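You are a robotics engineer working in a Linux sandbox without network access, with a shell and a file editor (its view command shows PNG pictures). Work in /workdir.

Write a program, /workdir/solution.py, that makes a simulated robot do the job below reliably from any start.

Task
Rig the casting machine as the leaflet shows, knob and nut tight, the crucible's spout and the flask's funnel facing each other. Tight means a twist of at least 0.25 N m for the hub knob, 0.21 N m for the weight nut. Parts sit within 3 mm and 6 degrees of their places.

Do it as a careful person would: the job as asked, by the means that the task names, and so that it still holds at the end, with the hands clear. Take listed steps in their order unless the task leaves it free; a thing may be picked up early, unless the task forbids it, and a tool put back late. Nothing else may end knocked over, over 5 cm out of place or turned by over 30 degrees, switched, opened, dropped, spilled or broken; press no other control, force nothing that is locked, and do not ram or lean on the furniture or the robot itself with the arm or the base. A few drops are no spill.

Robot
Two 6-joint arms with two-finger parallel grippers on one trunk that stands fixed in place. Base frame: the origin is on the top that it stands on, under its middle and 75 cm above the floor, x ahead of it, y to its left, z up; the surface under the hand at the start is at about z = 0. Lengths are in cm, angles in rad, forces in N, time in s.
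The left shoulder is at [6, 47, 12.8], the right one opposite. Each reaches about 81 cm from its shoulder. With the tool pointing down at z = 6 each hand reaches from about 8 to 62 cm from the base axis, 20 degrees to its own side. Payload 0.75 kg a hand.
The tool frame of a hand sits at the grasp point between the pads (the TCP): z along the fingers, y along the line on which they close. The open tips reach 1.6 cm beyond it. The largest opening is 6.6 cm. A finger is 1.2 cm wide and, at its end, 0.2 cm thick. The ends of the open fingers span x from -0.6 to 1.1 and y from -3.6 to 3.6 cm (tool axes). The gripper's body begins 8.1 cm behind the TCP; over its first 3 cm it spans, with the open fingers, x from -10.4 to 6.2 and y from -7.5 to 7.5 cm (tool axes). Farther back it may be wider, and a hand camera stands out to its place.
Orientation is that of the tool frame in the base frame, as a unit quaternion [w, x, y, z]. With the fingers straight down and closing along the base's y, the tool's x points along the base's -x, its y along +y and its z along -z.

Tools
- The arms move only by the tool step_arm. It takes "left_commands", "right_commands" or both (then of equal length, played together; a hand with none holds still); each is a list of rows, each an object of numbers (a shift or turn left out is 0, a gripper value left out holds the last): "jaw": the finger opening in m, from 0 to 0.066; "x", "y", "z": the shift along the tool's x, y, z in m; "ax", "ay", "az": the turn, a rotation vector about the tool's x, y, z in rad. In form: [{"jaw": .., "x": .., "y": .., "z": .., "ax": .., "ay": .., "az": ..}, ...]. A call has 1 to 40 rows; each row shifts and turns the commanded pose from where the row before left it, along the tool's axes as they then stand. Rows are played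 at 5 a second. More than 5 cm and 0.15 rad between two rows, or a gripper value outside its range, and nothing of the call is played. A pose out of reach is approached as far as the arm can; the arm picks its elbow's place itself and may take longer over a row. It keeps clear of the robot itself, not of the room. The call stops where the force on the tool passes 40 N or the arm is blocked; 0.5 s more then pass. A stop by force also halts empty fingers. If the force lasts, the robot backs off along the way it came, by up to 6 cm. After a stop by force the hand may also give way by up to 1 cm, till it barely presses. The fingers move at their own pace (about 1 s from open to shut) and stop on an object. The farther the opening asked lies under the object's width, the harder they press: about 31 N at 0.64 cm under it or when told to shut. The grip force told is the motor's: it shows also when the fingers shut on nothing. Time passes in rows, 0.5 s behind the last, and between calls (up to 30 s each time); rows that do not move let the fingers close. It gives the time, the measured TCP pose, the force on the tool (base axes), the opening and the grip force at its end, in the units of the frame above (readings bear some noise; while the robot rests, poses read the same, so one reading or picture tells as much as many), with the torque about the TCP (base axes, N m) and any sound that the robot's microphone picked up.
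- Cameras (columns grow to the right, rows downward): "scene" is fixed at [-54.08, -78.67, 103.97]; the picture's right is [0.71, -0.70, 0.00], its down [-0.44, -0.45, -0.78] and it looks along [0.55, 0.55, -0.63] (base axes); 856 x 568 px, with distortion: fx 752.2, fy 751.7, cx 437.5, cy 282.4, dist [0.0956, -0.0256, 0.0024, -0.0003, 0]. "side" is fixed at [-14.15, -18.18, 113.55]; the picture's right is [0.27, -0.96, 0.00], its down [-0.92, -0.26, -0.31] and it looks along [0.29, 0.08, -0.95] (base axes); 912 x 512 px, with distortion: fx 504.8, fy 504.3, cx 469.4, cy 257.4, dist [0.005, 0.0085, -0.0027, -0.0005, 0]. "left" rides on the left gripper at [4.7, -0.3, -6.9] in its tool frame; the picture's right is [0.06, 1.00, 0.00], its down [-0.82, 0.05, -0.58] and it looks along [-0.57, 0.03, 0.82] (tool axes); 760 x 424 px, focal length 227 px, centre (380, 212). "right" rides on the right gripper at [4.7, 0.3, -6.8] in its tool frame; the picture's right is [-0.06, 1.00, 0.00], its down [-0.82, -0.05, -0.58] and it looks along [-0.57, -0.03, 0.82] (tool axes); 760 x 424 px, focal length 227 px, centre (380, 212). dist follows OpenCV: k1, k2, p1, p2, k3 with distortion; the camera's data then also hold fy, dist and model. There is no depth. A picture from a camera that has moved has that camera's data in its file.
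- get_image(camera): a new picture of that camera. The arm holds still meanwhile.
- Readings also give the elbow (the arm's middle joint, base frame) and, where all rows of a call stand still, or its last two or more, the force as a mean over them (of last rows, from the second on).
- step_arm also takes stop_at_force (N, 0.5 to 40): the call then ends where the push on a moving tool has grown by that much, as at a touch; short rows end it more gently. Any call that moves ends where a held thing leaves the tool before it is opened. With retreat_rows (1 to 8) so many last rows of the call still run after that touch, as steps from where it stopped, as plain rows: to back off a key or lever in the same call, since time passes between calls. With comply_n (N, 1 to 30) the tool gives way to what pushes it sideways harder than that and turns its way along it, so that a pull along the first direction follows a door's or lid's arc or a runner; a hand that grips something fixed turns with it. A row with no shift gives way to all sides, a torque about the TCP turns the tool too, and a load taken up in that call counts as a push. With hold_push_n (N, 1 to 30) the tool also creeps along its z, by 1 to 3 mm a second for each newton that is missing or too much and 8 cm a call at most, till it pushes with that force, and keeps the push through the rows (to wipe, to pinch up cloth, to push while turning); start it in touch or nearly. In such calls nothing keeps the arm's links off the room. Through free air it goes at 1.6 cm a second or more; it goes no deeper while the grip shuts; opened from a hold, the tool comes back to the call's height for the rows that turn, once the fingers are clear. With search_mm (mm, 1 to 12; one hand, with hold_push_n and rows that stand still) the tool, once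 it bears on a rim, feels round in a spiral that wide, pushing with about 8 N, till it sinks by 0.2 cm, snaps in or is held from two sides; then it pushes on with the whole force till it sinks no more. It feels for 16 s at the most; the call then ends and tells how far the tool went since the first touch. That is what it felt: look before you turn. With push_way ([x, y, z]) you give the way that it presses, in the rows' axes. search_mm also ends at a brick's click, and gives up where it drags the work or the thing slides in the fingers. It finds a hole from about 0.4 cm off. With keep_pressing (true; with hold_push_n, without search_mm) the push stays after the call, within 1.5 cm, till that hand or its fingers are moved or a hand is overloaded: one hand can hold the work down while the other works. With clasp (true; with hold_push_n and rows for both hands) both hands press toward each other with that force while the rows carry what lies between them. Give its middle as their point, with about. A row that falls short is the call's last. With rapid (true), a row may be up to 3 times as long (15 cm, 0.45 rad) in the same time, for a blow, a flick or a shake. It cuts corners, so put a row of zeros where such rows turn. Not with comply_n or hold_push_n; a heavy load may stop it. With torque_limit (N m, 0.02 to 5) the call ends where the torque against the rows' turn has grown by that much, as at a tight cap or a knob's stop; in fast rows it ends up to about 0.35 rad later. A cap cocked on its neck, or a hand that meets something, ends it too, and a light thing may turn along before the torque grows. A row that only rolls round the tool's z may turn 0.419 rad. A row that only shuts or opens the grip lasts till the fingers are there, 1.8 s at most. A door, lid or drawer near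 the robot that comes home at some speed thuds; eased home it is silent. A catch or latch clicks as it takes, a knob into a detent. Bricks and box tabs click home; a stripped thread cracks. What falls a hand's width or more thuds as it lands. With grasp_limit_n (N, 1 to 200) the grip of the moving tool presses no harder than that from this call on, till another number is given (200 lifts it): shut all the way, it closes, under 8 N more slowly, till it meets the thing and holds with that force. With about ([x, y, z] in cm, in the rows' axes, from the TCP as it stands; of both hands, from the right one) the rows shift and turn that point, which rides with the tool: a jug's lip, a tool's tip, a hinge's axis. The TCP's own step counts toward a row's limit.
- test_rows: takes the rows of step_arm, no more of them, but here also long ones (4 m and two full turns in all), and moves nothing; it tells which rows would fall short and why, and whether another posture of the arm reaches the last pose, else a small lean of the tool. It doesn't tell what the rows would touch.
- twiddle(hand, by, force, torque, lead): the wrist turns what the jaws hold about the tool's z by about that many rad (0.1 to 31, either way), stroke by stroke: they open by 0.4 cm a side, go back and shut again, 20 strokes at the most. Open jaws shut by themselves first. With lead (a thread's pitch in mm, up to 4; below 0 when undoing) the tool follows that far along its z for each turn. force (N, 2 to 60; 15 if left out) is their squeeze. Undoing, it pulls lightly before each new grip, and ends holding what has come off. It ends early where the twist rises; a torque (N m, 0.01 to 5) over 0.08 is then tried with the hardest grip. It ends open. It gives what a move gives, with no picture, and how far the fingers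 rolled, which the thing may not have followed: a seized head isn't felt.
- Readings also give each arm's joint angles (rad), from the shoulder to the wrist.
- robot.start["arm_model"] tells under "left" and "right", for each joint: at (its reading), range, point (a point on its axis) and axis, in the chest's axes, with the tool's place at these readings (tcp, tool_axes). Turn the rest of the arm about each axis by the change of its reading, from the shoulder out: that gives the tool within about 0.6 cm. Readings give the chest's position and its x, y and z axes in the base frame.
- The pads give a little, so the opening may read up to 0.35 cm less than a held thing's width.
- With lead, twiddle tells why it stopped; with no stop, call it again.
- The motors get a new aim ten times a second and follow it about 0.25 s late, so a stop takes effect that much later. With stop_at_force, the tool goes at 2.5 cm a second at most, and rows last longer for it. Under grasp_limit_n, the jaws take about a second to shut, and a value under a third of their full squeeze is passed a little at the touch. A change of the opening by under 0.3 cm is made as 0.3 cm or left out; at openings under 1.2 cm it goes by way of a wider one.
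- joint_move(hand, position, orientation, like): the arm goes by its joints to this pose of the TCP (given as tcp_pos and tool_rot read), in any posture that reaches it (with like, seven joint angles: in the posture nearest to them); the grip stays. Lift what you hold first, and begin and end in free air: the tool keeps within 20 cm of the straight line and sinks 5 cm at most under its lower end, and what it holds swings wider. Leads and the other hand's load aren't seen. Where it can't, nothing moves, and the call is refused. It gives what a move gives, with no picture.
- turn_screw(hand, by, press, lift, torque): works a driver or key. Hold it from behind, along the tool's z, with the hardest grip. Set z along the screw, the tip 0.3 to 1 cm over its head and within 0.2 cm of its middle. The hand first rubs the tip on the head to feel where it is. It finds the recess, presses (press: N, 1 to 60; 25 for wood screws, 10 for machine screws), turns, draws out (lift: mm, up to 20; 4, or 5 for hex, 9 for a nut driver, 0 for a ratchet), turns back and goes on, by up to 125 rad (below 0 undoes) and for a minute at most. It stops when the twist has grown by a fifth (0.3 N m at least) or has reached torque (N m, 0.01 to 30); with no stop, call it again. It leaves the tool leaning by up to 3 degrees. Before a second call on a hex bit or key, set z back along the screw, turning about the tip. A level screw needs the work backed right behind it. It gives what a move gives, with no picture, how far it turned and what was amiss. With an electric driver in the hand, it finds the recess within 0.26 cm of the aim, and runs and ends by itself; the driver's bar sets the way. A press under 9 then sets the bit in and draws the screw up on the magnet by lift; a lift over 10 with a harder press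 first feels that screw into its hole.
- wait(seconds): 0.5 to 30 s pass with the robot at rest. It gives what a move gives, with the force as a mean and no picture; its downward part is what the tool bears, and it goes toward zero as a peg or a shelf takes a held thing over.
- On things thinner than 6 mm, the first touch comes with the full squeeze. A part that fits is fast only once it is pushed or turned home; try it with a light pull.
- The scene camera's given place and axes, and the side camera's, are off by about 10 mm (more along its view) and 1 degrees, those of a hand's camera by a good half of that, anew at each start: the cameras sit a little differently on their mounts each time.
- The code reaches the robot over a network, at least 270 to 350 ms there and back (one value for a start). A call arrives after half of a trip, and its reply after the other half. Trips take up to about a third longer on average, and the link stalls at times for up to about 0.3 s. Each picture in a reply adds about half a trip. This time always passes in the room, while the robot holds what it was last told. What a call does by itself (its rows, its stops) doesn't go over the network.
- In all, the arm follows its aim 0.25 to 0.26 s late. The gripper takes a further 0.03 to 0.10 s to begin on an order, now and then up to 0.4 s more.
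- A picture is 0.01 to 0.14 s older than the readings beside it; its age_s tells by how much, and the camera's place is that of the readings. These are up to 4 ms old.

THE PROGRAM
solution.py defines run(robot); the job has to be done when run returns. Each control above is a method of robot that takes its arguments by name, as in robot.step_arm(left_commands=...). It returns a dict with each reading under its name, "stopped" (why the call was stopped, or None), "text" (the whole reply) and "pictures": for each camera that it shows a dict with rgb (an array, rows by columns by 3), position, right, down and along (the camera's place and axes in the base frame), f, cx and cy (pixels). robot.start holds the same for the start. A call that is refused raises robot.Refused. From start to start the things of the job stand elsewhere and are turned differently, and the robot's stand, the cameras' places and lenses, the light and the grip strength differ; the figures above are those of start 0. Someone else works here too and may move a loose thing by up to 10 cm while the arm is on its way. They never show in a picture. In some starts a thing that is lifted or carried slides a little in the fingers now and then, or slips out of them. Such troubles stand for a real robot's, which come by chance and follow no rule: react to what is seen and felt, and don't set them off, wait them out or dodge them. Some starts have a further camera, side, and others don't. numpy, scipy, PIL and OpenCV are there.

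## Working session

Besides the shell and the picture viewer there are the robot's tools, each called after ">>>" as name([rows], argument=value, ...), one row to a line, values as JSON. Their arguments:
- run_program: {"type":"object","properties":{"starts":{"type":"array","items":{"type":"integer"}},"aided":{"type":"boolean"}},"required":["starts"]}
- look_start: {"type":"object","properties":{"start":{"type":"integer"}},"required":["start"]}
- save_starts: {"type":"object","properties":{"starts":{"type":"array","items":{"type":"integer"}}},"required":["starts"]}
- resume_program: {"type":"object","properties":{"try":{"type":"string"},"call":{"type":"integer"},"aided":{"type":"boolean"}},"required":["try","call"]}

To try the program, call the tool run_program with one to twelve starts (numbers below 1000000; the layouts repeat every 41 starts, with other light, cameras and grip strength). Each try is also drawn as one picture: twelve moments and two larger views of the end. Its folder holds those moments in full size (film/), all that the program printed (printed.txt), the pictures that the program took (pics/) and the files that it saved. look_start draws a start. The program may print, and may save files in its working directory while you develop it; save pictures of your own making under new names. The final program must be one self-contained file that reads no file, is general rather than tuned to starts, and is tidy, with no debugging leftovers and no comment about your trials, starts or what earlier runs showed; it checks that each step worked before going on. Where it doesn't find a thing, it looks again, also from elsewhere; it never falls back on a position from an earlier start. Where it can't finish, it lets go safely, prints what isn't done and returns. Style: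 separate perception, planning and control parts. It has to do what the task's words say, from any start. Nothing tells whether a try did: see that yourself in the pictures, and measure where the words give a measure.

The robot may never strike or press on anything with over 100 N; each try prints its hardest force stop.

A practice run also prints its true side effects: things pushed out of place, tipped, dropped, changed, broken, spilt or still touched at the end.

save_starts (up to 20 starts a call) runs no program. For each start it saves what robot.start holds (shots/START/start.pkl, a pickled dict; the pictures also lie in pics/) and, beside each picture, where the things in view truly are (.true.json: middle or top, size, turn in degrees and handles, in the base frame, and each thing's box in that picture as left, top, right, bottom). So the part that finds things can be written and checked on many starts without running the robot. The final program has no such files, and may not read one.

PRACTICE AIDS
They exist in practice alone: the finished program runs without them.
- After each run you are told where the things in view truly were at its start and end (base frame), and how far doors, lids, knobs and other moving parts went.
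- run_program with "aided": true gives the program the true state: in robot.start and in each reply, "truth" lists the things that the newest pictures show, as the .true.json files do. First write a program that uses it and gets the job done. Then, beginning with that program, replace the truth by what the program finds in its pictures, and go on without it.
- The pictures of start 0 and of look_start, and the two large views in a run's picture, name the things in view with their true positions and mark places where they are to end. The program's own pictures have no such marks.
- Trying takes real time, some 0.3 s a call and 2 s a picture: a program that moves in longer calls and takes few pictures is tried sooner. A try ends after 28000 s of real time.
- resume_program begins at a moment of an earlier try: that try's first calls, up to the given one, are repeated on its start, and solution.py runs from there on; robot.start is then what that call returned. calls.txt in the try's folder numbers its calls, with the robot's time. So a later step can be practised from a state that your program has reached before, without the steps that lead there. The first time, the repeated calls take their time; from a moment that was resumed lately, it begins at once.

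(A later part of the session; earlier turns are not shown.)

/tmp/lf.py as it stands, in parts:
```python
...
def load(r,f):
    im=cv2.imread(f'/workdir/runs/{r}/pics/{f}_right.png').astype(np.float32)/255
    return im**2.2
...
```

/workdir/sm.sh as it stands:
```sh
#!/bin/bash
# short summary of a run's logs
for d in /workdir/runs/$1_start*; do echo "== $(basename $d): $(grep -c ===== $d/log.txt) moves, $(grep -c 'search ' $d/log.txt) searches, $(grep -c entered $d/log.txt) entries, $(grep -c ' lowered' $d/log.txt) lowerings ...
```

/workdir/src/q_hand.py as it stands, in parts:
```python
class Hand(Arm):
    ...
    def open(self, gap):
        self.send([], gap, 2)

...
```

>>> run_program(starts=[92,93,94,95,96,97,98,99], aided=true)

```text
start 92: the program ran to its end; ended at 2117 s after 938 calls; force stops 0; side effects: none; picture: runs/038_start92/film.png
truly, at the start (base frame, cm): casting arm middle [27.2, 20.9, 3.7], turned 180.0 degrees; thick washer middle [52.8, 42.0, 0.4], turned -8.0 degrees; counterweight middle [29.0, -4.0, 0.7], turned -134.0 degrees; counterweight middle [52.9, 33.8, 0.7], turned -142.0 degrees; counterweight middle [14.5, 32.6, 0.7], turned -41.0 degrees; stop rod middle [45.5, 37.0, 6.0], turned -90.0 degrees; flask cradle middle [27.1, -33.5, 1.4], turned -174.0 degrees; plaster flask middle [27.0, 7.4, 2.5], turned 59.0 degrees; crucible carriage middle [42.3, -29.6, 0.9], turned -160.0 degrees; crucible middle [46.2, -17.9, 1.9], turned 3.0 degrees; hub knob middle [21.7, 27.2, 1.2], turned -93.0 degrees; weight nut middle [32.5, 45.3, 0.8], turned 143.0 degrees; flask chock middle [34.5, -18.0, 1.2], turned -90.0 degrees; arm rest middle [22.9, 6.5, 0.6], turned -90.0 degrees; weight board middle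 [35.5, 33.5, 1.5], turned -90.0 degrees; casting machine leaflet middle [62.0, 4.2, 13.3], turned -89.0 degrees
truly, at the end (base frame, cm): casting arm middle [37.5, 4.7, 9.9], turned -90.0 degrees; thick washer middle [37.5, 6.4, 7.8], turned 80.0 degrees; counterweight middle [37.5, 18.1, 9.5], turned 160.0 degrees; counterweight middle [37.5, 18.0, 8.1], turned 21.0 degrees; counterweight middle [37.5, 18.0, 10.9], turned 154.0 degrees; stop rod middle [33.9, 1.3, 5.8], turned -126.0 degrees; flask cradle middle [37.4, -7.7, 8.8], turned -90.0 degrees; plaster flask middle [37.4, -7.6, 11.0], turned -90.0 degrees; crucible carriage middle [37.5, -0.6, 8.3], turned 89.0 degrees; crucible middle [37.5, -1.3, 10.1], turned -91.0 degrees; hub knob middle [37.5, 6.5, 9.3], turned -171.0 degrees; weight nut middle [37.5, 18.0, 12.4], turned -163.0 degrees; stepped stick middle [37.0, -46.5, 8.0], turned -90.0 degrees; end knob middle [29.5, -46.5, 2.0], turned -90.0 degrees; stick board middle [33.5, -46.5, 1.0], turned -90.0 degrees; weight board middle [35.5, 33.5, 1.5], turned -90.0 degrees
Trouble: the left arm was held up (stopped in row 7 (left hand): the held thing left the tool; the commanded pose is now the measured one)
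The machine is rigged.
calls 938 cpu 74 MB 273

start 93: the program ran to its end; ended at 2028 s after 918 calls; force stops 0; side effects: none; picture: runs/038_start93/film.png
truly, at the start (base frame, cm): casting arm middle [43.2, -20.0, 4.1], turned -85.0 degrees; thick washer middle [14.4, 7.6, 0.4], turned 70.0 degrees; counterweight middle [32.9, 16.5, 0.7], turned 18.0 degrees; counterweight middle [45.4, 10.7, 0.7], turned 113.0 degrees; counterweight middle [46.2, 19.3, 0.7], turned 136.0 degrees; stop rod middle [52.6, 36.0, 6.0], turned -86.0 degrees; flask cradle middle [26.0, -41.8, 1.4], turned 146.0 degrees; plaster flask middle [27.7, 1.5, 2.5], turned -75.0 degrees; crucible carriage middle [11.8, -15.0, 0.9], turned -150.0 degrees; crucible middle [32.8, -12.9, 1.9], turned -121.0 degrees; hub knob middle [14.9, 15.9, 1.1], turned -80.0 degrees; weight nut middle [37.8, 39.2, 1.0], turned 24.0 degrees; arm rest middle [23.0, 1.5, 0.6], turned -90.0 degrees; flask chock middle [34.5, -23.0, 1.2], turned -90.0 degrees; stepped stick middle [37.0, -51.5, 8.0], turned -90.0 degrees; end knob middle [29.5, -51.5, 2.0], turned -90.0 degrees
truly, at the end (base frame, cm): casting arm middle [37.5, -0.3, 9.9], turned -91.0 degrees; thick washer middle [37.5, 1.5, 7.8], turned -159.0 degrees; counterweight middle [37.7, 13.0, 10.9], turned -114.0 degrees; counterweight middle [37.6, 13.0, 9.5], turned 163.0 degrees; counterweight middle [37.7, 13.0, 8.1], turned -115.0 degrees; stop rod middle [33.9, -3.7, 5.8], turned -35.0 degrees; flask cradle middle [37.4, -12.6, 8.8], turned 89.0 degrees; plaster flask middle [37.3, -12.7, 11.0], turned -91.0 degrees; crucible carriage middle [37.4, -5.6, 8.3], turned 90.0 degrees; crucible middle [37.4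, -6.3, 10.1], turned -92.0 degrees; hub knob middle [37.5, 1.5, 9.3], turned 54.0 degrees; weight nut middle [37.7, 13.0, 12.4], turned 62.0 degrees; stepped stick middle [37.0, -51.5, 8.0], turned -90.0 degrees; end knob middle [29.5, -51.5, 2.0], turned -90.0 degrees; stick board middle [33.5, -51.5, 1.0], turned -90.0 degrees; weight board middle [42.8, 31.8, 1.5], turned -86.0 degrees
The machine is rigged.
calls 918 cpu 64 MB 279

start 94: the program ran to its end; ended at 2026 s after 908 calls; force stops 0; side effects: none; picture: runs/038_start94/film.png
truly, at the start (base frame, cm): casting arm middle [28.3, 4.2, 4.1], turned 95.0 degrees; thick washer middle [40.3, 23.4, 0.4], turned -42.0 degrees; counterweight middle [19.6, 20.2, 0.7], turned 157.0 degrees; counterweight middle [54.5, 34.7, 0.7], turned 155.0 degrees; counterweight middle [29.3, 37.6, 1.7], turned -100.0 degrees; stop rod middle [45.5, 37.0, 6.0], turned -90.0 degrees; flask cradle middle [47.2, -12.1, 1.4], turned -53.0 degrees; plaster flask middle [39.2, -8.1, 2.5], turned 102.0 degrees; crucible carriage middle [42.4, -23.9, 0.9], turned 149.0 degrees; crucible middle [11.3, -6.3, 1.9], turned -48.0 degrees; hub knob middle [11.4, 33.2, 1.1], turned 125.0 degrees; weight nut middle [38.6, 44.8, 0.8], turned 131.0 degrees; weight board middle [35.5, 33.5, 1.5], turned -90.0 degrees; flask chock middle [34.5, -18.0, 1.2], turned -90.0 degrees; arm rest middle [23.0, 6.5, 0.6], turned -90.0 degrees; casting machine leaflet middle [61.9, 6.5, 13.3], turned -90.0 degrees
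truly, at the end (base frame, cm): casting arm middle [37.5, 4.7, 9.9], turned -91.0 degrees; thick washer middle [37.5, 6.5, 7.8], turned 99.0 degrees; counterweight middle [37.7, 17.9, 9.5], turned -145.0 degrees; counterweight middle [37.7, 18.0, 10.9], turned 14.0 degrees; counterweight middle [37.7, 18.0, 8.1], turned -98.0 degrees; stop rod middle [33.9, 1.3, 5.8], turned -123.0 degrees; flask cradle middle [37.4, -7.7, 8.7], turned -91.0 degrees; plaster flask middle [37.4, -7.7, 11.0], turned -91.0 degrees; crucible carriage middle [37.5, -0.7, 8.3], turned 89.0 degrees; crucible middle [37.5, -1.4, 10.1], turned -90.0 degrees; hub knob middle [37.5, 6.5, 9.3], turned 70.0 degrees; weight nut middle [37.6, 18.0, 12.4], turned -69.0 degrees; stepped stick middle [37.0, -46.5, 8.0], turned -90.0 degrees; end knob middle [29.5, -46.5, 2.0], turned -90.0 degrees; stick board middle [33.5, -46.5, 1.0], turned -90.0 degrees; weight board middle [35.4, 33.5, 1.5], turned -90.0 degrees
The machine is rigged.
calls 908 cpu 60 MB 260

start 95: the program ran to its end; ended at 2058 s after 891 calls; force stops 0; side effects: none; picture: runs/038_start95/film.png
truly, at the start (base frame, cm): casting arm middle [13.6, 3.9, 3.7], turned -102.0 degrees; thick washer middle [40.9, 18.6, 0.4], turned 102.0 degrees; counterweight middle [58.2, 33.3, 1.7], turned 81.0 degrees; counterweight middle [15.8, 33.7, 0.7], turned -50.0 degrees; counterweight middle [42.0, 41.5, 1.7], turned 15.0 degrees; stop rod middle [56.8, 40.3, 6.0], turned -89.0 degrees; flask cradle middle [38.9, -4.9, 1.4], turned 109.0 degrees; plaster flask middle [16.6, -34.4, 2.5], turned -122.0 degrees; crucible carriage middle [18.1, -19.4, 0.9], turned 111.0 degrees; crucible middle [43.5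, -15.2, 1.9], turned 3.0 degrees; hub knob middle [34.9, 37.3, 2.1], turned -142.0 degrees; weight nut middle [52.1, 33.9, 1.8], turned 159.0 degrees; arm rest middle [23.0, 6.5, 0.6], turned -90.0 degrees; flask chock middle [34.5, -18.0, 1.2], turned -90.0 degrees; casting machine leaflet middle [60.9, 6.1, 13.3], turned -88.0 degrees; weight board middle [46.9, 36.7, 1.5], turned -89.0 degrees
truly, at the end (base frame, cm): casting arm middle [37.5, 4.7, 9.9], turned -90.0 degrees; thick washer middle [37.6, 6.5, 7.8], turned 173.0 degrees; counterweight middle [37.6, 18.1, 10.9], turned 59.0 degrees; counterweight middle [37.6, 18.0, 9.5], turned 93.0 degrees; counterweight middle [37.6, 18.1, 8.1], turned 67.0 degrees; stop rod middle [33.9, 1.3, 5.8], turned -1.0 degrees; flask cradle middle [37.4, -7.7, 8.8], turned 90.0 degrees; plaster flask middle [37.4, -7.8, 11.0], turned -90.0 degrees; crucible carriage middle [37.5, -0.6, 8.3], turned -90.0 degrees; crucible middle [37.5, -1.3, 10.1], turned -89.0 degrees; hub knob middle [37.5, 6.5, 9.3], turned -18.0 degrees; weight nut middle [37.6, 18.0, 12.4], turned 134.0 degrees; stepped stick middle [37.0, -46.5, 8.0], turned -90.0 degrees; end knob middle [29.5, -46.5, 2.0], turned -90.0 degrees; stick board middle [33.5, -46.5, 1.0], turned -90.0 degrees; weight board middle [46.8, 36.6, 1.5], turned -89.0 degrees
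Trouble: the right arm was held up (stopped in row 4 (right hand): the held thing left the tool; the commanded pose is now the measured one)
The machine is rigged.
calls 891 cpu 67 MB 273

start 96: the program ran to its end; ended at 2550 s after 1120 calls; force stops 0; side effects: none; picture: runs/038_start96/film.png
truly, at the start (base frame, cm): casting arm middle [20.2, -11.7, 4.8], turned 97.0 degrees; thick washer middle [38.4, 35.0, 0.4], turned -158.0 degrees; counterweight middle [41.1, 3.3, 1.5], turned -89.0 degrees; counterweight middle [49.8, 36.0, 0.7], turned 113.0 degrees; counterweight middle [55.2, 21.5, 0.7], turned -167.0 degrees; stop rod middle [42.0, 26.2, 6.0], turned -89.0 degrees; flask cradle middle [22.3, -34.2, 1.4], turned -165.0 degrees; plaster flask middle [30.7, -14.8, 2.5], turned 101.0 degrees; crucible carriage middle [36.4, -37.9, 0.9], turned 32.0 degrees; crucible middle [39.2, -16.1, 1.9], turned -76.0 degrees; hub knob middle [9.1, -0.8, 1.1], turned 9.0 degrees; weight nut middle [44.4, 9.1, 0.8], turned -170.0 degrees; flask chock middle [34.5, -28.0, 1.2], turned -90.0 degrees; weight board middle [32.1, 22.4, 1.5], turned -89.0 degrees; arm rest middle [22.2, -3.1, 0.6], turned -88.0 degrees; casting machine leaflet middle [60.7, -6.8, 13.3], turned -92.0 degrees
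truly, at the end (base frame, cm): casting arm middle [37.4, -5.3, 9.9], turned -91.0 degrees; thick washer middle [37.5, -3.5, 7.8], turned -114.0 degrees; counterweight middle [37.7, 8.0, 9.5], turned -24.0 degrees; counterweight middle [37.6, 8.0, 8.1], turned 20.0 degrees; counterweight middle [37.7, 8.0, 10.9], turned 169.0 degrees; stop rod middle [33.9, -8.8, 5.8], turned 22.0 degrees; flask cradle middle [37.3, -17.7, 8.8], turned -90.0 degrees; plaster flask middle [37.3, -17.8, 11.0], turned -90.0 degrees; crucible carriage middle [37.4, -10.7, 8.3], turned -90.0 degrees; crucible middle [37.4, -11.3, 10.2], turned -91.0 degrees; hub knob middle [37.5, -3.5, 9.3], turned 111.0 degrees; weight nut middle [37.6, 8.0, 12.4], turned 126.0 degrees; stepped stick middle [37.0, -56.5, 8.0], turned -90.0 degrees; end knob middle [29.5, -56.5, 2.0], turned -90.0 degrees; stick board middle [33.5, -56.5, 1.0], turned -90.0 degrees; flask chock middle [34.5, -28.0, 1.2], turned -90.0 degrees
Trouble: the washer does not show in the fingers
Trouble: the left arm was held up (stopped in row 9 (left hand): the held thing left the tool; the commanded pose is now the measured one)
Trouble: the left arm was held up (stopped in row 4 (left hand): the held thing left the tool; the commanded pose is now the measured one)
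The machine is rigged.
calls 1120 cpu 85 MB 290

start 97: the program ran to its end; ended at 2166 s after 954 calls; force stops 0; side effects: none; picture: runs/038_start97/film.png
truly, at the start (base frame, cm): casting arm middle [15.5, -0.9, 3.7], turned -93.0 degrees; thick washer middle [18.6, 28.1, 0.4], turned -31.0 degrees; counterweight middle [54.7, 23.0, 0.7], turned -166.0 degrees; counterweight middle [9.0, 22.5, 0.7], turned -78.0 degrees; counterweight middle [44.6, 5.2, 0.7], turned 65.0 degrees; stop rod middle [44.9, 20.8, 6.0], turned -90.0 degrees; flask cradle middle [41.6, -16.5, 1.4], turned 165.0 degrees; plaster flask middle [25.1, -19.2, 2.5], turned -165.0 degrees; crucible carriage middle [23.6, -38.4, 0.9], turned 147.0 degrees; crucible middle [38.9, -36.8, 1.9], turned 138.0 degrees; hub knob middle [32.4, 40.1, 1.1], turned -27.0 degrees; weight nut middle [34.3, 9.2, 1.4], turned -4.0 degrees; flask chock middle [34.5, -28.0, 1.2], turned -90.0 degrees; arm rest middle [21.3, -2.7, 0.6], turned -99.0 degrees; weight board middle [34.9, 17.3, 1.5], turned -90.0 degrees; stepped stick middle [37.0, -56.5, 8.0], turned -90.0 degrees
truly, at the end (base frame, cm): casting arm middle [37.5, -5.3, 9.9], turned -90.0 degrees; thick washer middle [37.5, -3.5, 7.8], turned 112.0 degrees; counterweight middle [37.5, 8.0, 10.9], turned -66.0 degrees; counterweight middle [37.4, 8.1, 9.5], turned 107.0 degrees; counterweight middle [37.5, 8.1, 8.1], turned 36.0 degrees; stop rod middle [33.9, -8.6, 5.8], turned -24.0 degrees; flask cradle middle [37.6, -17.6, 8.7], turned 91.0 degrees; plaster flask middle [37.6, -17.7, 11.0], turned -89.0 degrees; crucible carriage middle [37.6, -10.6, 8.3], turned -90.0 degrees; crucible middle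 [37.6, -11.3, 10.1], turned -90.0 degrees; hub knob middle [37.5, -3.5, 9.3], turned -25.0 degrees; weight nut middle [37.5, 8.0, 12.4], turned -146.0 degrees; stepped stick middle [37.0, -56.5, 8.0], turned -90.0 degrees; end knob middle [29.5, -56.5, 2.0], turned -90.0 degrees; stick board middle [33.5, -56.5, 1.0], turned -90.0 degrees; flask chock middle [34.5, -28.0, 1.2], turned -90.0 degrees
The machine is rigged.
calls 954 cpu 70 MB 267

start 98: the program ran to its end; ended at 2035 s after 925 calls; force stops 0; side effects: none; picture: runs/038_start98/film.png
truly, at the start (base frame, cm): casting arm middle [47.2, 9.6, 4.0], turned 99.0 degrees; thick washer middle [15.7, -3.6, 0.4], turned 99.0 degrees; counterweight middle [36.9, 42.6, 0.7], turned 177.0 degrees; counterweight middle [31.6, 18.5, 0.7], turned 169.0 degrees; counterweight middle [23.9, 18.3, 1.5], turned 128.0 degrees; stop rod middle [45.5, 37.0, 6.0], turned -90.0 degrees; flask cradle middle [32.1, -5.2, 1.4], turned 169.0 degrees; plaster flask middle [44.6, -12.7, 2.5], turned 26.0 degrees; crucible carriage middle [19.7, -35.0, 0.9], turned -123.0 degrees; crucible middle [15.9, -23.0, 1.9], turned -153.0 degrees; hub knob middle [30.0, 50.0, 1.1], turned -36.0 degrees; weight nut middle [58.9, 32.4, 0.8], turned 5.0 degrees; flask chock middle [34.5, -18.0, 1.2], turned -90.0 degrees; arm rest middle [23.0, 6.5, 0.6], turned -90.0 degrees; weight board middle [35.5, 33.5, 1.5], turned -90.0 degrees; stepped stick middle [37.0, -46.5, 8.0], turned -90.0 degrees
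truly, at the end (base frame, cm): casting arm middle [37.5, 4.7, 9.9], turned -90.0 degrees; thick washer middle [37.5, 6.5, 7.8], turned 178.0 degrees; counterweight middle [37.5, 18.0, 9.5], turned -113.0 degrees; counterweight middle [37.5, 18.0, 10.9], turned 76.0 degrees; counterweight middle [37.6, 18.0, 8.1], turned -34.0 degrees; stop rod middle [33.9, 1.3, 5.8], turned -120.0 degrees; flask cradle middle [37.5, -7.6, 8.8], turned 90.0 degrees; plaster flask middle [37.5, -7.7, 11.0], turned -90.0 degrees; crucible carriage middle [37.5, -0.6, 8.3], turned 90.0 degrees; crucible middle [37.5, -1.3, 10.1], turned -90.0 degrees; hub knob middle [37.5, 6.5, 9.3], turned -125.0 degrees; weight nut middle [37.5, 18.0, 12.4], turned 122.0 degrees; stepped stick middle [37.0, -46.5, 8.0], turned -90.0 degrees; end knob middle [29.5, -46.5, 2.0], turned -90.0 degrees; stick board middle [33.5, -46.5, 1.0], turned -90.0 degrees; weight board middle [35.5, 33.5, 1.5], turned -90.0 degrees
The machine is rigged.
calls 925 cpu 59 MB 264

start 99: the program ran to its end; ended at 2141 s after 891 calls; force stops 0; side effects: none; picture: runs/038_start99/film.png
truly, at the start (base frame, cm): casting arm middle [23.6, 8.6, 4.7], turned -98.0 degrees; thick washer middle [42.7, 52.8, 0.4], turned -128.0 degrees; counterweight middle [7.4, 19.6, 0.7], turned -141.0 degrees; counterweight middle [25.6, 29.3, 0.7], turned -92.0 degrees; counterweight middle [37.1, 23.1, 0.7], turned 107.0 degrees; stop rod middle [40.5, 42.0, 6.0], turned -90.0 degrees; flask cradle middle [22.1, -22.7, 1.4], turned 140.0 degrees; plaster flask middle [11.5, -19.2, 2.5], turned 63.0 degrees; crucible carriage middle [38.3, -5.3, 0.9], turned -155.0 degrees; crucible middle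 [32.9, -24.2, 1.9], turned -61.0 degrees; hub knob middle [4.9, 28.0, 1.1], turned 17.0 degrees; weight nut middle [52.9, 39.5, 0.8], turned -144.0 degrees; flask chock middle [29.5, -13.0, 1.2], turned -90.0 degrees; arm rest middle [18.0, 11.5, 0.6], turned -90.0 degrees; casting machine leaflet middle [54.7, 9.8, 13.3], turned -91.0 degrees; stepped stick middle [32.0, -41.5, 8.0], turned -90.0 degrees
truly, at the end (base frame, cm): casting arm middle [32.5, 9.7, 9.9], turned -90.0 degrees; thick washer middle [32.5, 11.5, 7.8], turned 82.0 degrees; counterweight middle [32.6, 23.0, 10.9], turned -145.0 degrees; counterweight middle [32.6, 23.0, 9.5], turned -81.0 degrees; counterweight middle [32.6, 22.9, 8.1], turned -66.0 degrees; stop rod middle [28.9, 6.2, 5.8], turned -128.0 degrees; flask cradle middle [32.5, -2.7, 8.8], turned 90.0 degrees; plaster flask middle [32.5, -2.8, 11.0], turned -90.0 degrees; crucible carriage middle [32.5, 4.3, 8.3], turned -90.0 degrees; crucible middle [32.5, 3.6, 10.1], turned -89.0 degrees; hub knob middle [32.5, 11.5, 9.3], turned 76.0 degrees; weight nut middle [32.6, 23.0, 12.4], turned -86.0 degrees; stepped stick middle [32.0, -41.5, 8.0], turned -90.0 degrees; end knob middle [24.5, -41.5, 2.0], turned -90.0 degrees; stick board middle [28.5, -41.5, 1.0], turned -90.0 degrees; weight board middle [30.4, 38.5, 1.5], turned -90.0 degrees
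Trouble: the left arm was held up (stopped in row 5 (left hand): the held thing left the tool; the commanded pose is now the measured one)
The machine is rigged.
calls 891 cpu 77 MB 272
```

```bash
cd /workdir && ./sm.sh 038 && cat > /tmp/l.py <<'E'
import pickle,glob,numpy as np,cv2
def records(folder):
    with open(folder+'/record.pkl','rb') as f:
        while True:
            try: yield pickle.load(f)
            except EOFError: return
out=[]
for d in ['runs/038_start92','runs/038_start94','runs/038_start95','runs/038_start96','runs/038_start99','runs/037_start84']:
    it=records(d); s=next(it); L=[t for t in s['truth'] if 'leaflet' in t['name']]
    best=None
    for n,(name,kw,r) in enumerate(it):
        L=L or [t for t in r.get('truth') or [] if 'leaflet' in t['name']]
        if name=='get_image' and L:
            p=list(r['pictures'].values())[0]
            c=np.array(L[0]['centre']); w=np.array([0,-1,0.]); up=np.array([.3,0,1]); up/=np.linalg.norm(up)
            u,v=np.meshgrid(np.linspace(-21,21,630),np.linspace(15,-15,450))
            P=c+u[...,None]*w+v[...,None]*up-np.array(p['position'])
            z=P@np.array(p['along']); x=p['cx']+p['f']*(P@np.array(p['right']))/z; y=p['cy']+p['f']*(P@np.array(p['down']))/z
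            ins=((x>0)&(x<760)&(y>0)&(y<424)&(z>0))
            score=ins.mean()**3/np.linalg.norm(P[225,315])
            if best is None or score>best[0]: best=(score,cv2.remap(p['rgb'],x.astype(np.float32),y.astype(np.float32),cv2.INTER_CUBIC))
    out.append(best[1])
cv2.imwrite('/tmp/m.png',np.vstack([np.hstack(out[:3]),np.hstack(out[3:])])[...,::-1])
E
./py /tmp/l.py
```

```text
== 038_start92: 15 moves, 2 searches, 12 entries, 16 lowerings
[39] lost casting arm|[737] TROUBLE the left arm was held up (the held thing left the tool|[741] lost flask|

== 038_start93: 14 moves, 1 searches, 12 entries, 17 lowerings
[191] lost hub knob|

== 038_start94: 14 moves, 0 searches, 12 entries, 17 lowerings

== 038_start95: 15 moves, 1 searches, 12 entries, 16 lowerings
[702] TROUBLE the right arm was held up (the held thing left the tool|[706] lost flask|

== 038_start96: 20 moves, 2 searches, 13 entries, 16 lowerings
[214] TROUBLE the washer does not show in the fingers |[576] TROUBLE the left arm was held up (the held thing left the tool|[580] lost weight|[605] TROUBLE the left arm was held up (the held thing left the tool|[609] lost weight|

== 038_start97: 16 moves, 1 searches, 12 entries, 15 lowerings
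[90] lost weight nut|

== 038_start98: 14 moves, 0 searches, 12 entries, 13 lowerings

== 038_start99: 18 moves, 2 searches, 12 entries, 13 lowerings
[172] lost hub knob|[438] TROUBLE the left arm was held up (the held thing left the tool|[442] lost weight|
```

View /tmp/m.png

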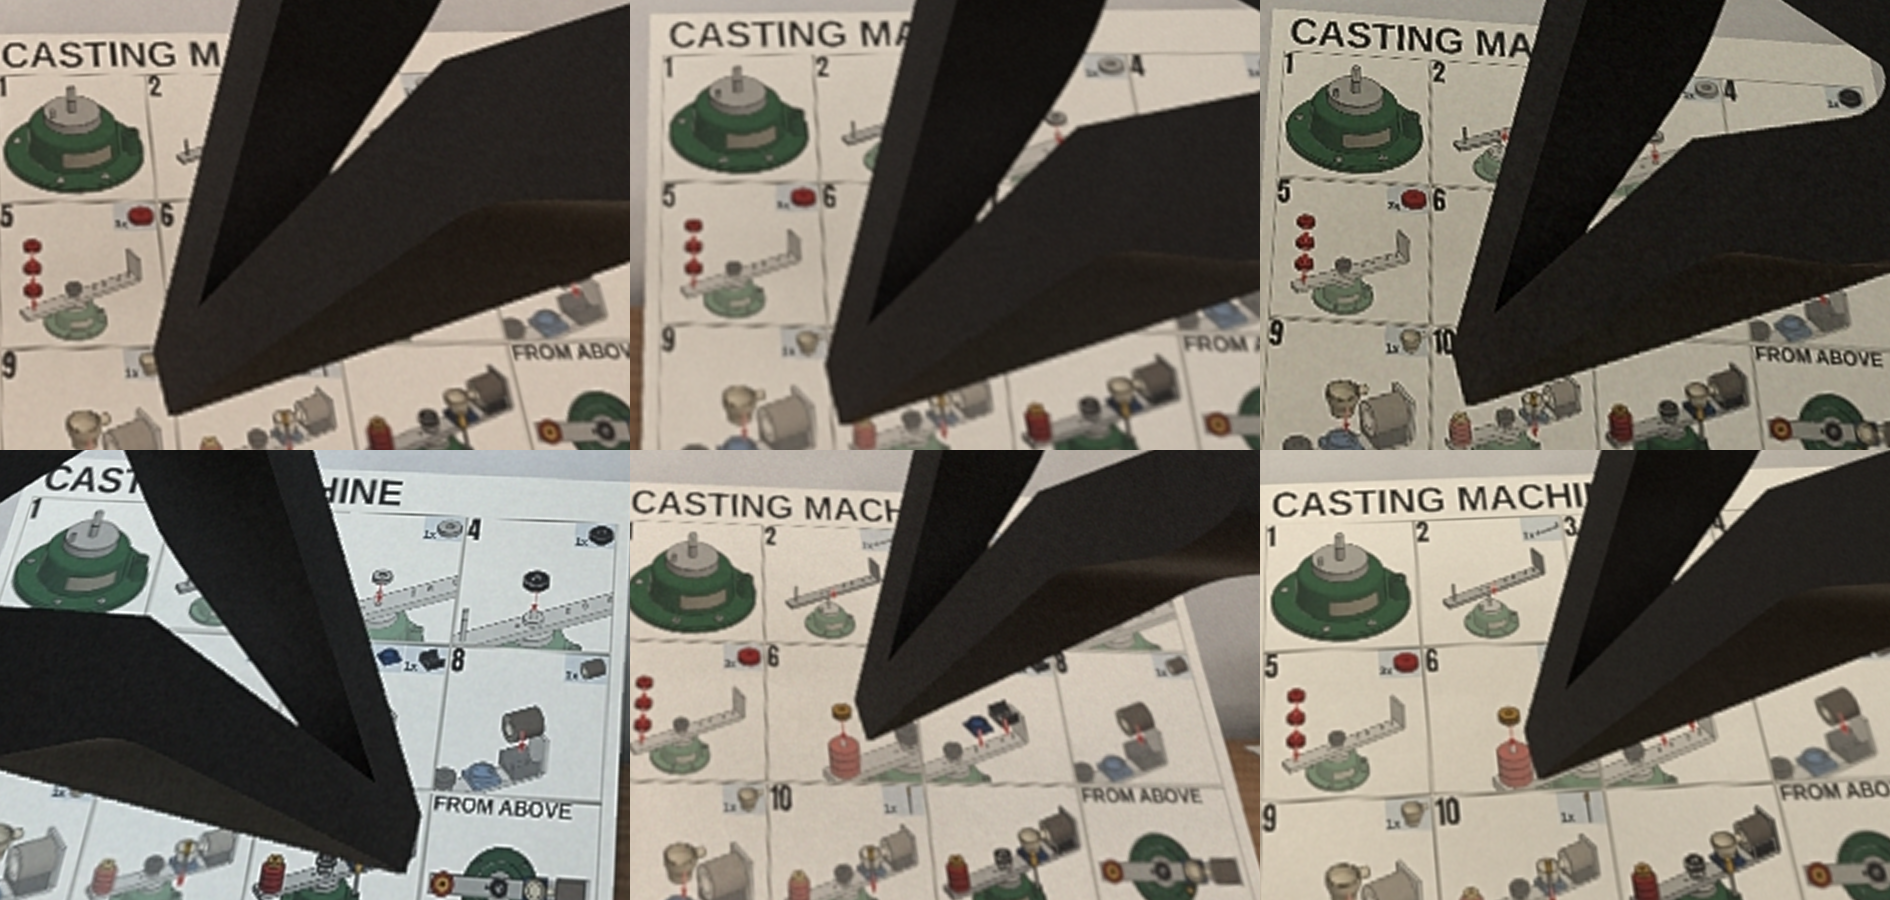

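>>> run_program(starts=[100,101,102,103,104,105,106,107], aided=true)

```text
start 100: the program ran to its end; ended at 1978 s after 855 calls; force stops 0; side effects: none; picture: runs/039_start100/film.png
truly, at the start (base frame, cm): casting arm middle [21.2, 6.9, 4.9], turned -92.0 degrees; thick washer middle [38.4, 19.9, 0.4], turned 98.0 degrees; counterweight middle [54.0, 43.9, 0.7], turned -1.0 degrees; counterweight middle [10.4, 7.3, 0.7], turned 11.0 degrees; counterweight middle [30.8, 22.5, 0.7], turned 98.0 degrees; stop rod middle [44.6, 37.0, 6.0], turned -92.0 degrees; flask cradle middle [31.5, -9.5, 1.4], turned -82.0 degrees; plaster flask middle [45.0, -12.2, 2.5], turned -94.0 degrees; crucible carriage middle [22.8, -28.2, 0.9], turned 149.0 degrees; crucible middle [43.8, -31.9, 1.9], turned -26.0 degrees; hub knob middle [39.5, 39.3, 2.1], turned -107.0 degrees; weight nut middle [14.6, 33.8, 0.8], turned 19.0 degrees; arm rest middle [21.2, 6.9, 0.6], turned -92.0 degrees; flask chock middle [34.5, -18.0, 1.2], turned -90.0 degrees; casting machine leaflet middle [61.9, 6.5, 13.3], turned -90.0 degrees; weight board middle [34.5, 33.8, 1.5], turned -92.0 degrees
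truly, at the end (base frame, cm): casting arm middle [37.5, 4.7, 9.9], turned -90.0 degrees; thick washer middle [37.6, 6.5, 7.8], turned -35.0 degrees; counterweight middle [37.5, 18.1, 9.5], turned 85.0 degrees; counterweight middle [37.5, 18.0, 10.9], turned 116.0 degrees; counterweight middle [37.6, 18.0, 8.1], turned 15.0 degrees; stop rod middle [33.9, 1.3, 5.8], turned -3.0 degrees; flask cradle middle [37.5, -7.6, 8.8], turned 91.0 degrees; plaster flask middle [37.5, -7.6, 11.0], turned -89.0 degrees; crucible carriage middle [37.6, -0.6, 8.3], turned 91.0 degrees; crucible middle [37.5, -1.3, 10.1], turned -91.0 degrees; hub knob middle [37.5, 6.5, 9.3], turned -143.0 degrees; weight nut middle [37.5, 18.0, 12.4], turned 48.0 degrees; stepped stick middle [37.0, -46.5, 8.0], turned -90.0 degrees; end knob middle [29.5, -46.5, 2.0], turned -90.0 degrees; stick board middle [33.5, -46.5, 1.0], turned -90.0 degrees; weight board middle [34.4, 33.8, 1.5], turned -92.0 degrees
The machine is rigged.
calls 855 cpu 64 MB 266

start 101: the program ran to its end; ended at 2154 s after 909 calls; force stops 0; side effects: none; picture: runs/039_start101/film.png
truly, at the start (base frame, cm): casting arm middle [16.4, 11.3, 4.7], turned -73.0 degrees; thick washer middle [19.5, 48.4, 0.4], turned 156.0 degrees; counterweight middle [38.2, 52.0, 1.7], turned -168.0 degrees; counterweight middle [30.4, 30.0, 0.7], turned -86.0 degrees; counterweight middle [46.9, 45.5, 1.7], turned -102.0 degrees; stop rod middle [45.7, 52.1, 6.0], turned -80.0 degrees; flask cradle middle [44.2, -4.3, 1.4], turned -174.0 degrees; plaster flask middle [34.5, -17.4, 2.5], turned -24.0 degrees; crucible carriage middle [18.2, -18.5, 0.9], turned 160.0 degrees; crucible middle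 [21.5, -27.1, 1.9], turned 144.0 degrees; hub knob middle [39.1, 26.5, 1.1], turned 155.0 degrees; weight nut middle [47.1, 31.2, 0.8], turned 120.0 degrees; flask chock middle [34.5, -8.0, 1.2], turned -90.0 degrees; arm rest middle [16.0, 24.2, 0.6], turned -91.0 degrees; casting machine leaflet middle [61.5, 15.1, 13.3], turned -92.0 degrees; weight board middle [36.5, 46.8, 1.5], turned -80.0 degrees
truly, at the end (base frame, cm): casting arm middle [37.5, 14.7, 9.9], turned -91.0 degrees; thick washer middle [37.6, 16.5, 7.8], turned 81.0 degrees; counterweight middle [37.7, 28.0, 9.5], turned 38.0 degrees; counterweight middle [37.6, 28.0, 10.9], turned -54.0 degrees; counterweight middle [37.6, 28.0, 8.1], turned 114.0 degrees; stop rod middle [33.9, 11.3, 5.8], turned -129.0 degrees; flask cradle middle [37.3, 2.4, 8.8], turned 91.0 degrees; plaster flask middle [37.3, 2.2, 11.0], turned -89.0 degrees; crucible carriage middle [37.5, 9.3, 8.3], turned -91.0 degrees; crucible middle [37.4, 8.6, 10.2], turned -92.0 degrees; hub knob middle [37.5, 16.5, 9.3], turned -35.0 degrees; weight nut middle [37.6, 28.0, 12.4], turned -129.0 degrees; stepped stick middle [37.0, -36.5, 8.0], turned -90.0 degrees; end knob middle [29.5, -36.5, 2.0], turned -90.0 degrees; weight board middle [36.5, 46.8, 1.5], turned -80.0 degrees; stick board middle [33.5, -36.5, 1.0], turned -90.0 degrees
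The machine is rigged.
calls 909 cpu 68 MB 263

start 102: the program ran to its end; ended at 2198 s after 907 calls; force stops 2, the hardest at 47 N; side effects: none; picture: runs/039_start102/film.png
truly, at the start (base frame, cm): casting arm middle [15.0, -4.3, 4.7], turned -80.0 degrees; thick washer middle [53.2, 26.6, 0.4], turned -49.0 degrees; counterweight middle [31.3, 22.6, 1.7], turned 95.0 degrees; counterweight middle [37.6, 38.6, 0.7], turned -70.0 degrees; counterweight middle [40.8, 12.4, 0.7], turned 158.0 degrees; stop rod middle [40.5, 32.0, 6.0], turned -90.0 degrees; flask cradle middle [35.1, -36.2, 1.4], turned -126.0 degrees; plaster flask middle [38.2, -21.5, 2.5], turned 131.0 degrees; crucible carriage middle [32.8, -12.0, 0.9], turned -27.0 degrees; crucible middle [8.4, -27.5, 1.9], turned -124.0 degrees; hub knob middle [30.1, 14.4, 1.1], turned -33.0 degrees; weight nut middle [41.8, 5.2, 0.8], turned -173.0 degrees; flask chock middle [29.5, -23.0, 1.2], turned -90.0 degrees; arm rest middle [16.3, -7.6, 0.6], turned -104.0 degrees; casting machine leaflet middle [56.5, 0.5, 13.3], turned -89.0 degrees; stepped stick middle [32.0, -51.5, 8.0], turned -90.0 degrees
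truly, at the end (base frame, cm): casting arm middle [32.6, -0.3, 9.9], turned -89.0 degrees; thick washer middle [32.5, 1.5, 7.8], turned -92.0 degrees; counterweight middle [32.3, 13.0, 8.1], turned 37.0 degrees; counterweight middle [32.2, 13.1, 10.9], turned -44.0 degrees; counterweight middle [32.3, 13.0, 9.5], turned 55.0 degrees; stop rod middle [28.9, -3.7, 5.8], turned -54.0 degrees; flask cradle middle [32.9, -12.6, 8.7], turned -89.0 degrees; plaster flask middle [32.9, -12.7, 11.0], turned -89.0 degrees; crucible carriage middle [32.7, -5.7, 8.3], turned 92.0 degrees; crucible middle [32.7, -6.4, 10.1], turned -89.0 degrees; hub knob middle [32.5, 1.5, 9.3], turned 98.0 degrees; weight nut middle [32.3, 13.0, 12.4], turned -26.0 degrees; stepped stick middle [32.0, -51.5, 8.0], turned -90.0 degrees; end knob middle [24.5, -51.5, 2.0], turned -90.0 degrees; stick board middle [28.5, -51.5, 1.0], turned -90.0 degrees; weight board middle [30.4, 28.5, 1.5], turned -90.0 degrees
Trouble: the left arm was held up (stopped in row 9 (left hand): the force on the tool passed its limit at 47 N (the readings are from after the stop); the commanded pose is now the measured one)
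Trouble: the left arm was held up (stopped in row 4 (left hand): the force on the tool passed its limit at 46 N (the readings are from after the stop); the commanded pose is now the measured one)
The machine is rigged.
calls 907 cpu 66 MB 267

start 103: the program ran to its end; ended at 8592 s after 2733 calls; force stops 0; side effects: gauge stick tipped; gauge stick was pushed out of place; picture: runs/039_start103/film.png
truly, at the start (base frame, cm): casting arm middle [13.1, 1.8, 3.7], turned 76.0 degrees; thick washer middle [25.7, 21.7, 0.4], turned 108.0 degrees; counterweight middle [41.7, 23.3, 0.7], turned 147.0 degrees; counterweight middle [35.9, 41.2, 1.7], turned -29.0 degrees; counterweight middle [44.6, -2.0, 0.7], turned 160.0 degrees; stop rod middle [43.9, 38.6, 6.0], turned -103.0 degrees; flask cradle middle [39.8, -33.8, 1.4], turned 12.0 degrees; plaster flask middle [29.2, -32.1, 2.5], turned 115.0 degrees; crucible carriage middle [26.1, -18.4, 0.9], turned 136.0 degrees; crucible middle [35.6, -8.8, 1.9], turned 47.0 degrees; hub knob middle [54.8, 35.7, 1.1], turned 171.0 degrees; weight nut middle [32.4, 13.1, 1.2], turned -102.0 degrees; flask chock middle [34.5, -18.0, 1.2], turned -90.0 degrees; arm rest middle [23.0, 6.5, 0.6], turned -90.0 degrees; weight board middle [33.3, 37.5, 1.5], turned -103.0 degrees; casting machine leaflet middle [61.9, 6.5, 13.3], turned -90.0 degrees
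truly, at the end (base frame, cm): casting arm middle [37.6, 4.7, 9.9], turned -88.0 degrees; thick washer middle [37.5, 6.5, 7.8], turned 80.0 degrees; counterweight middle [37.2, 18.0, 10.9], turned 39.0 degrees; counterweight middle [37.2, 18.0, 8.1], turned -128.0 degrees; counterweight middle [37.2, 18.0, 9.5], turned 129.0 degrees; stop rod middle [33.9, 1.3, 5.8], turned -141.0 degrees; flask cradle middle [38.0, -7.6, 8.7], turned 93.0 degrees; plaster flask middle [38.0, -7.5, 11.0], turned -87.0 degrees; crucible carriage middle [37.8, -0.7, 8.3], turned 92.0 degrees; crucible middle [37.9, -1.4, 10.1], turned -88.0 degrees; hub knob middle [37.5, 6.5, 9.3], turned -5.0 degrees; weight nut middle [37.1, 18.0, 12.4], turned -55.0 degrees; end knob middle [29.5, -46.5, 2.0], turned -90.0 degrees; stick board middle [33.5, -46.5, 1.0], turned -90.0 degrees; weight board middle [33.2, 37.5, 1.5], turned -104.0 degrees; flask chock middle [34.5, -18.0, 1.2], turned -90.0 degrees
Trouble: the fingers do not hold the washer squarely
Trouble: the machine does not show
Trouble: the right arm was held up (stopped in row 7 (right hand): the held thing left the tool; the commanded pose is now the measured one)
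Trouble: the left arm was held up (out of reach)
Trouble: the left arm was held up (stopped in row 7 (left hand): the held thing left the tool; the commanded pose is now the measured one)
Trouble: the right arm was held up (stopped in row 14 (right hand): the held thing left the tool; the commanded pose is now the measured one)
Trouble: the right arm was held up (stopped in row 8 (right hand): the held thing left the tool; the commanded pose is now the measured one)
The machine is rigged.
calls 2733 cpu 466 MB 334

start 104: the program ran to its end; ended at 1968 s after 864 calls; force stops 0; side effects: none; picture: runs/039_start104/film.png
truly, at the start (base frame, cm): casting arm middle [24.3, 2.8, 4.9], turned 76.0 degrees; thick washer middle [-1.4, 22.4, 0.4], turned -120.0 degrees; counterweight middle [25.5, 37.9, 1.7], turned -5.0 degrees; counterweight middle [21.3, 23.3, 1.7], turned 5.0 degrees; counterweight middle [42.5, 0.8, 0.7], turned -60.0 degrees; stop rod middle [39.1, 39.5, 6.0], turned -72.0 degrees; flask cradle middle [38.3, -11.5, 1.4], turned -45.0 degrees; plaster flask middle [44.9, 10.1, 2.5], turned -103.0 degrees; crucible carriage middle [12.8, -27.9, 0.9], turned -26.0 degrees; crucible middle [36.1, -35.2, 1.9], turned -99.0 degrees; hub knob middle [41.7, 33.5, 2.1], turned 62.0 degrees; weight nut middle [24.7, 46.8, 0.8], turned 5.0 degrees; arm rest middle [21.5, 7.3, 0.6], turned -79.0 degrees; casting machine leaflet middle [56.9, 6.5, 13.3], turned -90.0 degrees; flask chock middle [29.5, -18.0, 1.2], turned -90.0 degrees; weight board middle [30.7, 33.0, 1.5], turned -72.0 degrees
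truly, at the end (base frame, cm): casting arm middle [32.5, 4.7, 9.9], turned -91.0 degrees; thick washer middle [32.5, 6.4, 7.8], turned 10.0 degrees; counterweight middle [32.7, 18.0, 9.5], turned -162.0 degrees; counterweight middle [32.7, 18.0, 8.1], turned -118.0 degrees; counterweight middle [32.7, 18.0, 10.9], turned 40.0 degrees; stop rod middle [28.9, 1.3, 5.8], turned -107.0 degrees; flask cradle middle [32.4, -7.8, 8.7], turned -90.0 degrees; plaster flask middle [32.4, -7.8, 11.0], turned -90.0 degrees; crucible carriage middle [32.4, -0.7, 8.3], turned 89.0 degrees; crucible middle [32.4, -1.4, 10.1], turned -90.0 degrees; hub knob middle [32.5, 6.5, 9.3], turned 112.0 degrees; weight nut middle [32.6, 18.0, 12.4], turned -87.0 degrees; stepped stick middle [32.0, -46.5, 8.0], turned -90.0 degrees; end knob middle [24.5, -46.5, 2.0], turned -90.0 degrees; stick board middle [28.5, -46.5, 1.0], turned -90.0 degrees; weight board middle [30.7, 33.0, 1.5], turned -72.0 degrees
Trouble: the left arm was held up (out of reach)
The machine is rigged.
calls 864 cpu 63 MB 259

start 105: the program ran to its end; ended at 2117 s after 921 calls; force stops 0; side effects: none; picture: runs/039_start105/film.png
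truly, at the start (base frame, cm): casting arm middle [29.0, -3.5, 4.7], turned 75.0 degrees; thick washer middle [22.9, 31.8, 0.4], turned -99.0 degrees; counterweight middle [46.0, 0.7, 1.1], turned 72.0 degrees; counterweight middle [10.3, 11.7, 0.7], turned 32.0 degrees; counterweight middle [45.2, 37.1, 0.7], turned -83.0 degrees; stop rod middle [45.5, 27.0, 6.0], turned -90.0 degrees; flask cradle middle [20.6, -33.6, 1.4], turned -39.0 degrees; plaster flask middle [17.0, -25.4, 2.5], turned 94.0 degrees; crucible carriage middle [45.5, -22.2, 0.9], turned 98.0 degrees; crucible middle [36.9, -46.4, 1.9], turned -70.0 degrees; hub knob middle [58.8, 27.3, 1.1], turned 87.0 degrees; weight nut middle [14.5, 23.1, 0.8], turned -156.0 degrees; stepped stick middle [37.0, -56.5, 8.0], turned -90.0 degrees; end knob middle [29.5, -56.5, 2.0], turned -90.0 degrees; flask chock middle [34.5, -28.0, 1.2], turned -90.0 degrees; stick board middle [33.5, -56.5, 1.0], turned -90.0 degrees
truly, at the end (base frame, cm): casting arm middle [37.5, -5.3, 9.9], turned -91.0 degrees; thick washer middle [37.5, -3.5, 7.8], turned 82.0 degrees; counterweight middle [37.6, 8.1, 10.9], turned -12.0 degrees; counterweight middle [37.6, 8.0, 9.5], turned 6.0 degrees; counterweight middle [37.6, 8.0, 8.1], turned -23.0 degrees; stop rod middle [33.9, -8.7, 5.8], turned -22.0 degrees; flask cradle middle [37.4, -17.6, 8.8], turned -90.0 degrees; plaster flask middle [37.4, -17.5, 11.0], turned -90.0 degrees; crucible carriage middle [37.5, -10.7, 8.3], turned 89.0 degrees; crucible middle [37.5, -11.4, 10.2], turned -91.0 degrees; hub knob middle [37.5, -3.5, 9.3], turned 82.0 degrees; weight nut middle [37.6, 8.0, 12.4], turned -99.0 degrees; stepped stick middle [37.0, -56.5, 8.0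], turned -90.0 degrees; end knob middle [29.5, -56.5, 2.0], turned -90.0 degrees; stick board middle [33.5, -56.5, 1.0], turned -90.0 degrees; flask chock middle [34.5, -28.0, 1.2], turned -90.0 degrees
Trouble: the right arm does not reach that far
Trouble: the left arm was held up (stopped in row 4 (left hand): the held thing left the tool; the commanded pose is now the measured one)
Trouble: the right arm was held up (stopped in row 12 (right hand): the held thing left the tool; the commanded pose is now the measured one)
The machine is rigged.
calls 921 cpu 74 MB 273

start 106: the program ran to its end; ended at 2427 s after 1026 calls; force stops 0; side effects: none; picture: runs/039_start106/film.png
truly, at the start (base frame, cm): casting arm middle [17.5, -1.6, 4.7], turned -103.0 degrees; thick washer middle [29.8, 15.0, 0.4], turned -48.0 degrees; counterweight middle [27.4, 33.3, 1.7], turned -9.0 degrees; counterweight middle [43.9, 15.0, 0.7], turned -155.0 degrees; counterweight middle [8.3, 19.6, 0.7], turned -98.0 degrees; stop rod middle [45.5, 32.0, 6.0], turned -90.0 degrees; flask cradle middle [18.3, -22.2, 1.4], turned -178.0 degrees; plaster flask middle [28.6, -38.1, 2.5], turned 80.0 degrees; crucible carriage middle [38.1, -9.8, 0.9], turned -60.0 degrees; crucible middle [9.3, -29.8, 1.9], turned -59.0 degrees; hub knob middle [55.9, 32.2, 1.1], turned 77.0 degrees; weight nut middle [48.4, 1.5, 0.8], turned 115.0 degrees; flask chock middle [34.5, -23.0, 1.2], turned -90.0 degrees; arm rest middle [20.6, 1.8, 0.6], turned -89.0 degrees; stepped stick middle [37.0, -51.5, 8.0], turned -90.0 degrees; end knob middle [29.5, -51.5, 2.0], turned -90.0 degrees
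truly, at the end (base frame, cm): casting arm middle [37.5, -0.3, 9.9], turned -90.0 degrees; thick washer middle [37.5, 1.5, 7.8], turned -157.0 degrees; counterweight middle [37.4, 13.0, 8.1], turned -100.0 degrees; counterweight middle [37.4, 13.0, 10.9], turned 151.0 degrees; counterweight middle [37.4, 13.0, 9.5], turned -23.0 degrees; stop rod middle [33.9, -3.7, 5.8], turned -26.0 degrees; flask cradle middle [37.6, -12.6, 8.8], turned 90.0 degrees; plaster flask middle [37.6, -12.7, 11.0], turned -90.0 degrees; crucible carriage middle [37.5, -5.6, 8.3], turned 90.0 degrees; crucible middle [37.5, -6.3, 10.2], turned -90.0 degrees; hub knob middle [37.5, 1.5, 9.3], turned 172.0 degrees; weight nut middle [37.4, 13.0, 12.4], turned 107.0 degrees; stepped stick middle [37.0, -51.5, 8.0], turned -90.0 degrees; end knob middle [29.5, -51.5, 2.0], turned -90.0 degrees; stick board middle [33.5, -51.5, 1.0], turned -90.0 degrees; weight board middle [35.5, 28.5, 1.5], turned -90.0 degrees
Trouble: the machine does not show
Trouble: the right arm was held up (stopped in row 4 (right hand): the held thing left the tool; the commanded pose is now the measured one)
Trouble: the right arm was held up (stopped in row 5 (right hand): the held thing left the tool; the commanded pose is now the measured one)
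The machine is rigged.
calls 1026 cpu 79 MB 302

start 107: the program ran to its end; ended at 2052 s after 912 calls; force stops 0; side effects: none; picture: runs/039_start107/film.png
truly, at the start (base frame, cm): casting arm middle [20.8, -5.8, 4.9], turned 83.0 degrees; thick washer middle [20.2, 23.5, 0.4], turned -172.0 degrees; counterweight middle [34.1, 17.3, 0.7], turned -74.0 degrees; counterweight middle [44.3, 15.2, 0.7], turned -109.0 degrees; counterweight middle [65.1, 29.9, 0.7], turned -72.0 degrees; stop rod middle [46.8, 32.1, 6.0], turned -96.0 degrees; flask cradle middle [25.7, -32.4, 1.4], turned 66.0 degrees; plaster flask middle [47.4, 10.4, 2.5], turned 169.0 degrees; crucible carriage middle [42.3, -14.1, 0.9], turned 96.0 degrees; crucible middle [32.1, -9.1, 1.9], turned 25.0 degrees; hub knob middle [45.9, 42.6, 1.1], turned -5.0 degrees; weight nut middle [22.0, 16.8, 0.8], turned -142.0 degrees; flask chock middle [34.5, -23.0, 1.2], turned -90.0 degrees; arm rest middle [22.3, 0.2, 0.6], turned -91.0 degrees; stepped stick middle [37.0, -51.5, 8.0], turned -90.0 degrees; weight board middle [36.4, 29.7, 1.5], turned -96.0 degrees
truly, at the end (base frame, cm): casting arm middle [37.6, -0.3, 9.9], turned -89.0 degrees; thick washer middle [37.5, 1.5, 7.8], turned 14.0 degrees; counterweight middle [37.4, 13.0, 9.5], turned -110.0 degrees; counterweight middle [37.4, 13.0, 8.1], turned -65.0 degrees; counterweight middle [37.5, 13.0, 10.9], turned 9.0 degrees; stop rod middle [34.0, -3.8, 5.8], turned -77.0 degrees; flask cradle middle [37.7, -12.6, 8.7], turned 91.0 degrees; plaster flask middle [37.7, -12.6, 11.0], turned -89.0 degrees; crucible carriage middle [37.7, -5.6, 8.3], turned -89.0 degrees; crucible middle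 [37.7, -6.4, 10.1], turned -90.0 degrees; hub knob middle [37.5, 1.5, 9.3], turned 82.0 degrees; weight nut middle [37.4, 13.0, 12.4], turned 113.0 degrees; stepped stick middle [37.0, -51.5, 8.0], turned -90.0 degrees; end knob middle [29.5, -51.5, 2.0], turned -90.0 degrees; stick board middle [33.5, -51.5, 1.0], turned -90.0 degrees; weight board middle [36.4, 29.7, 1.5], turned -96.0 degrees
Trouble: the right arm does not reach that far
The machine is rigged.
calls 912 cpu 65 MB 277
```

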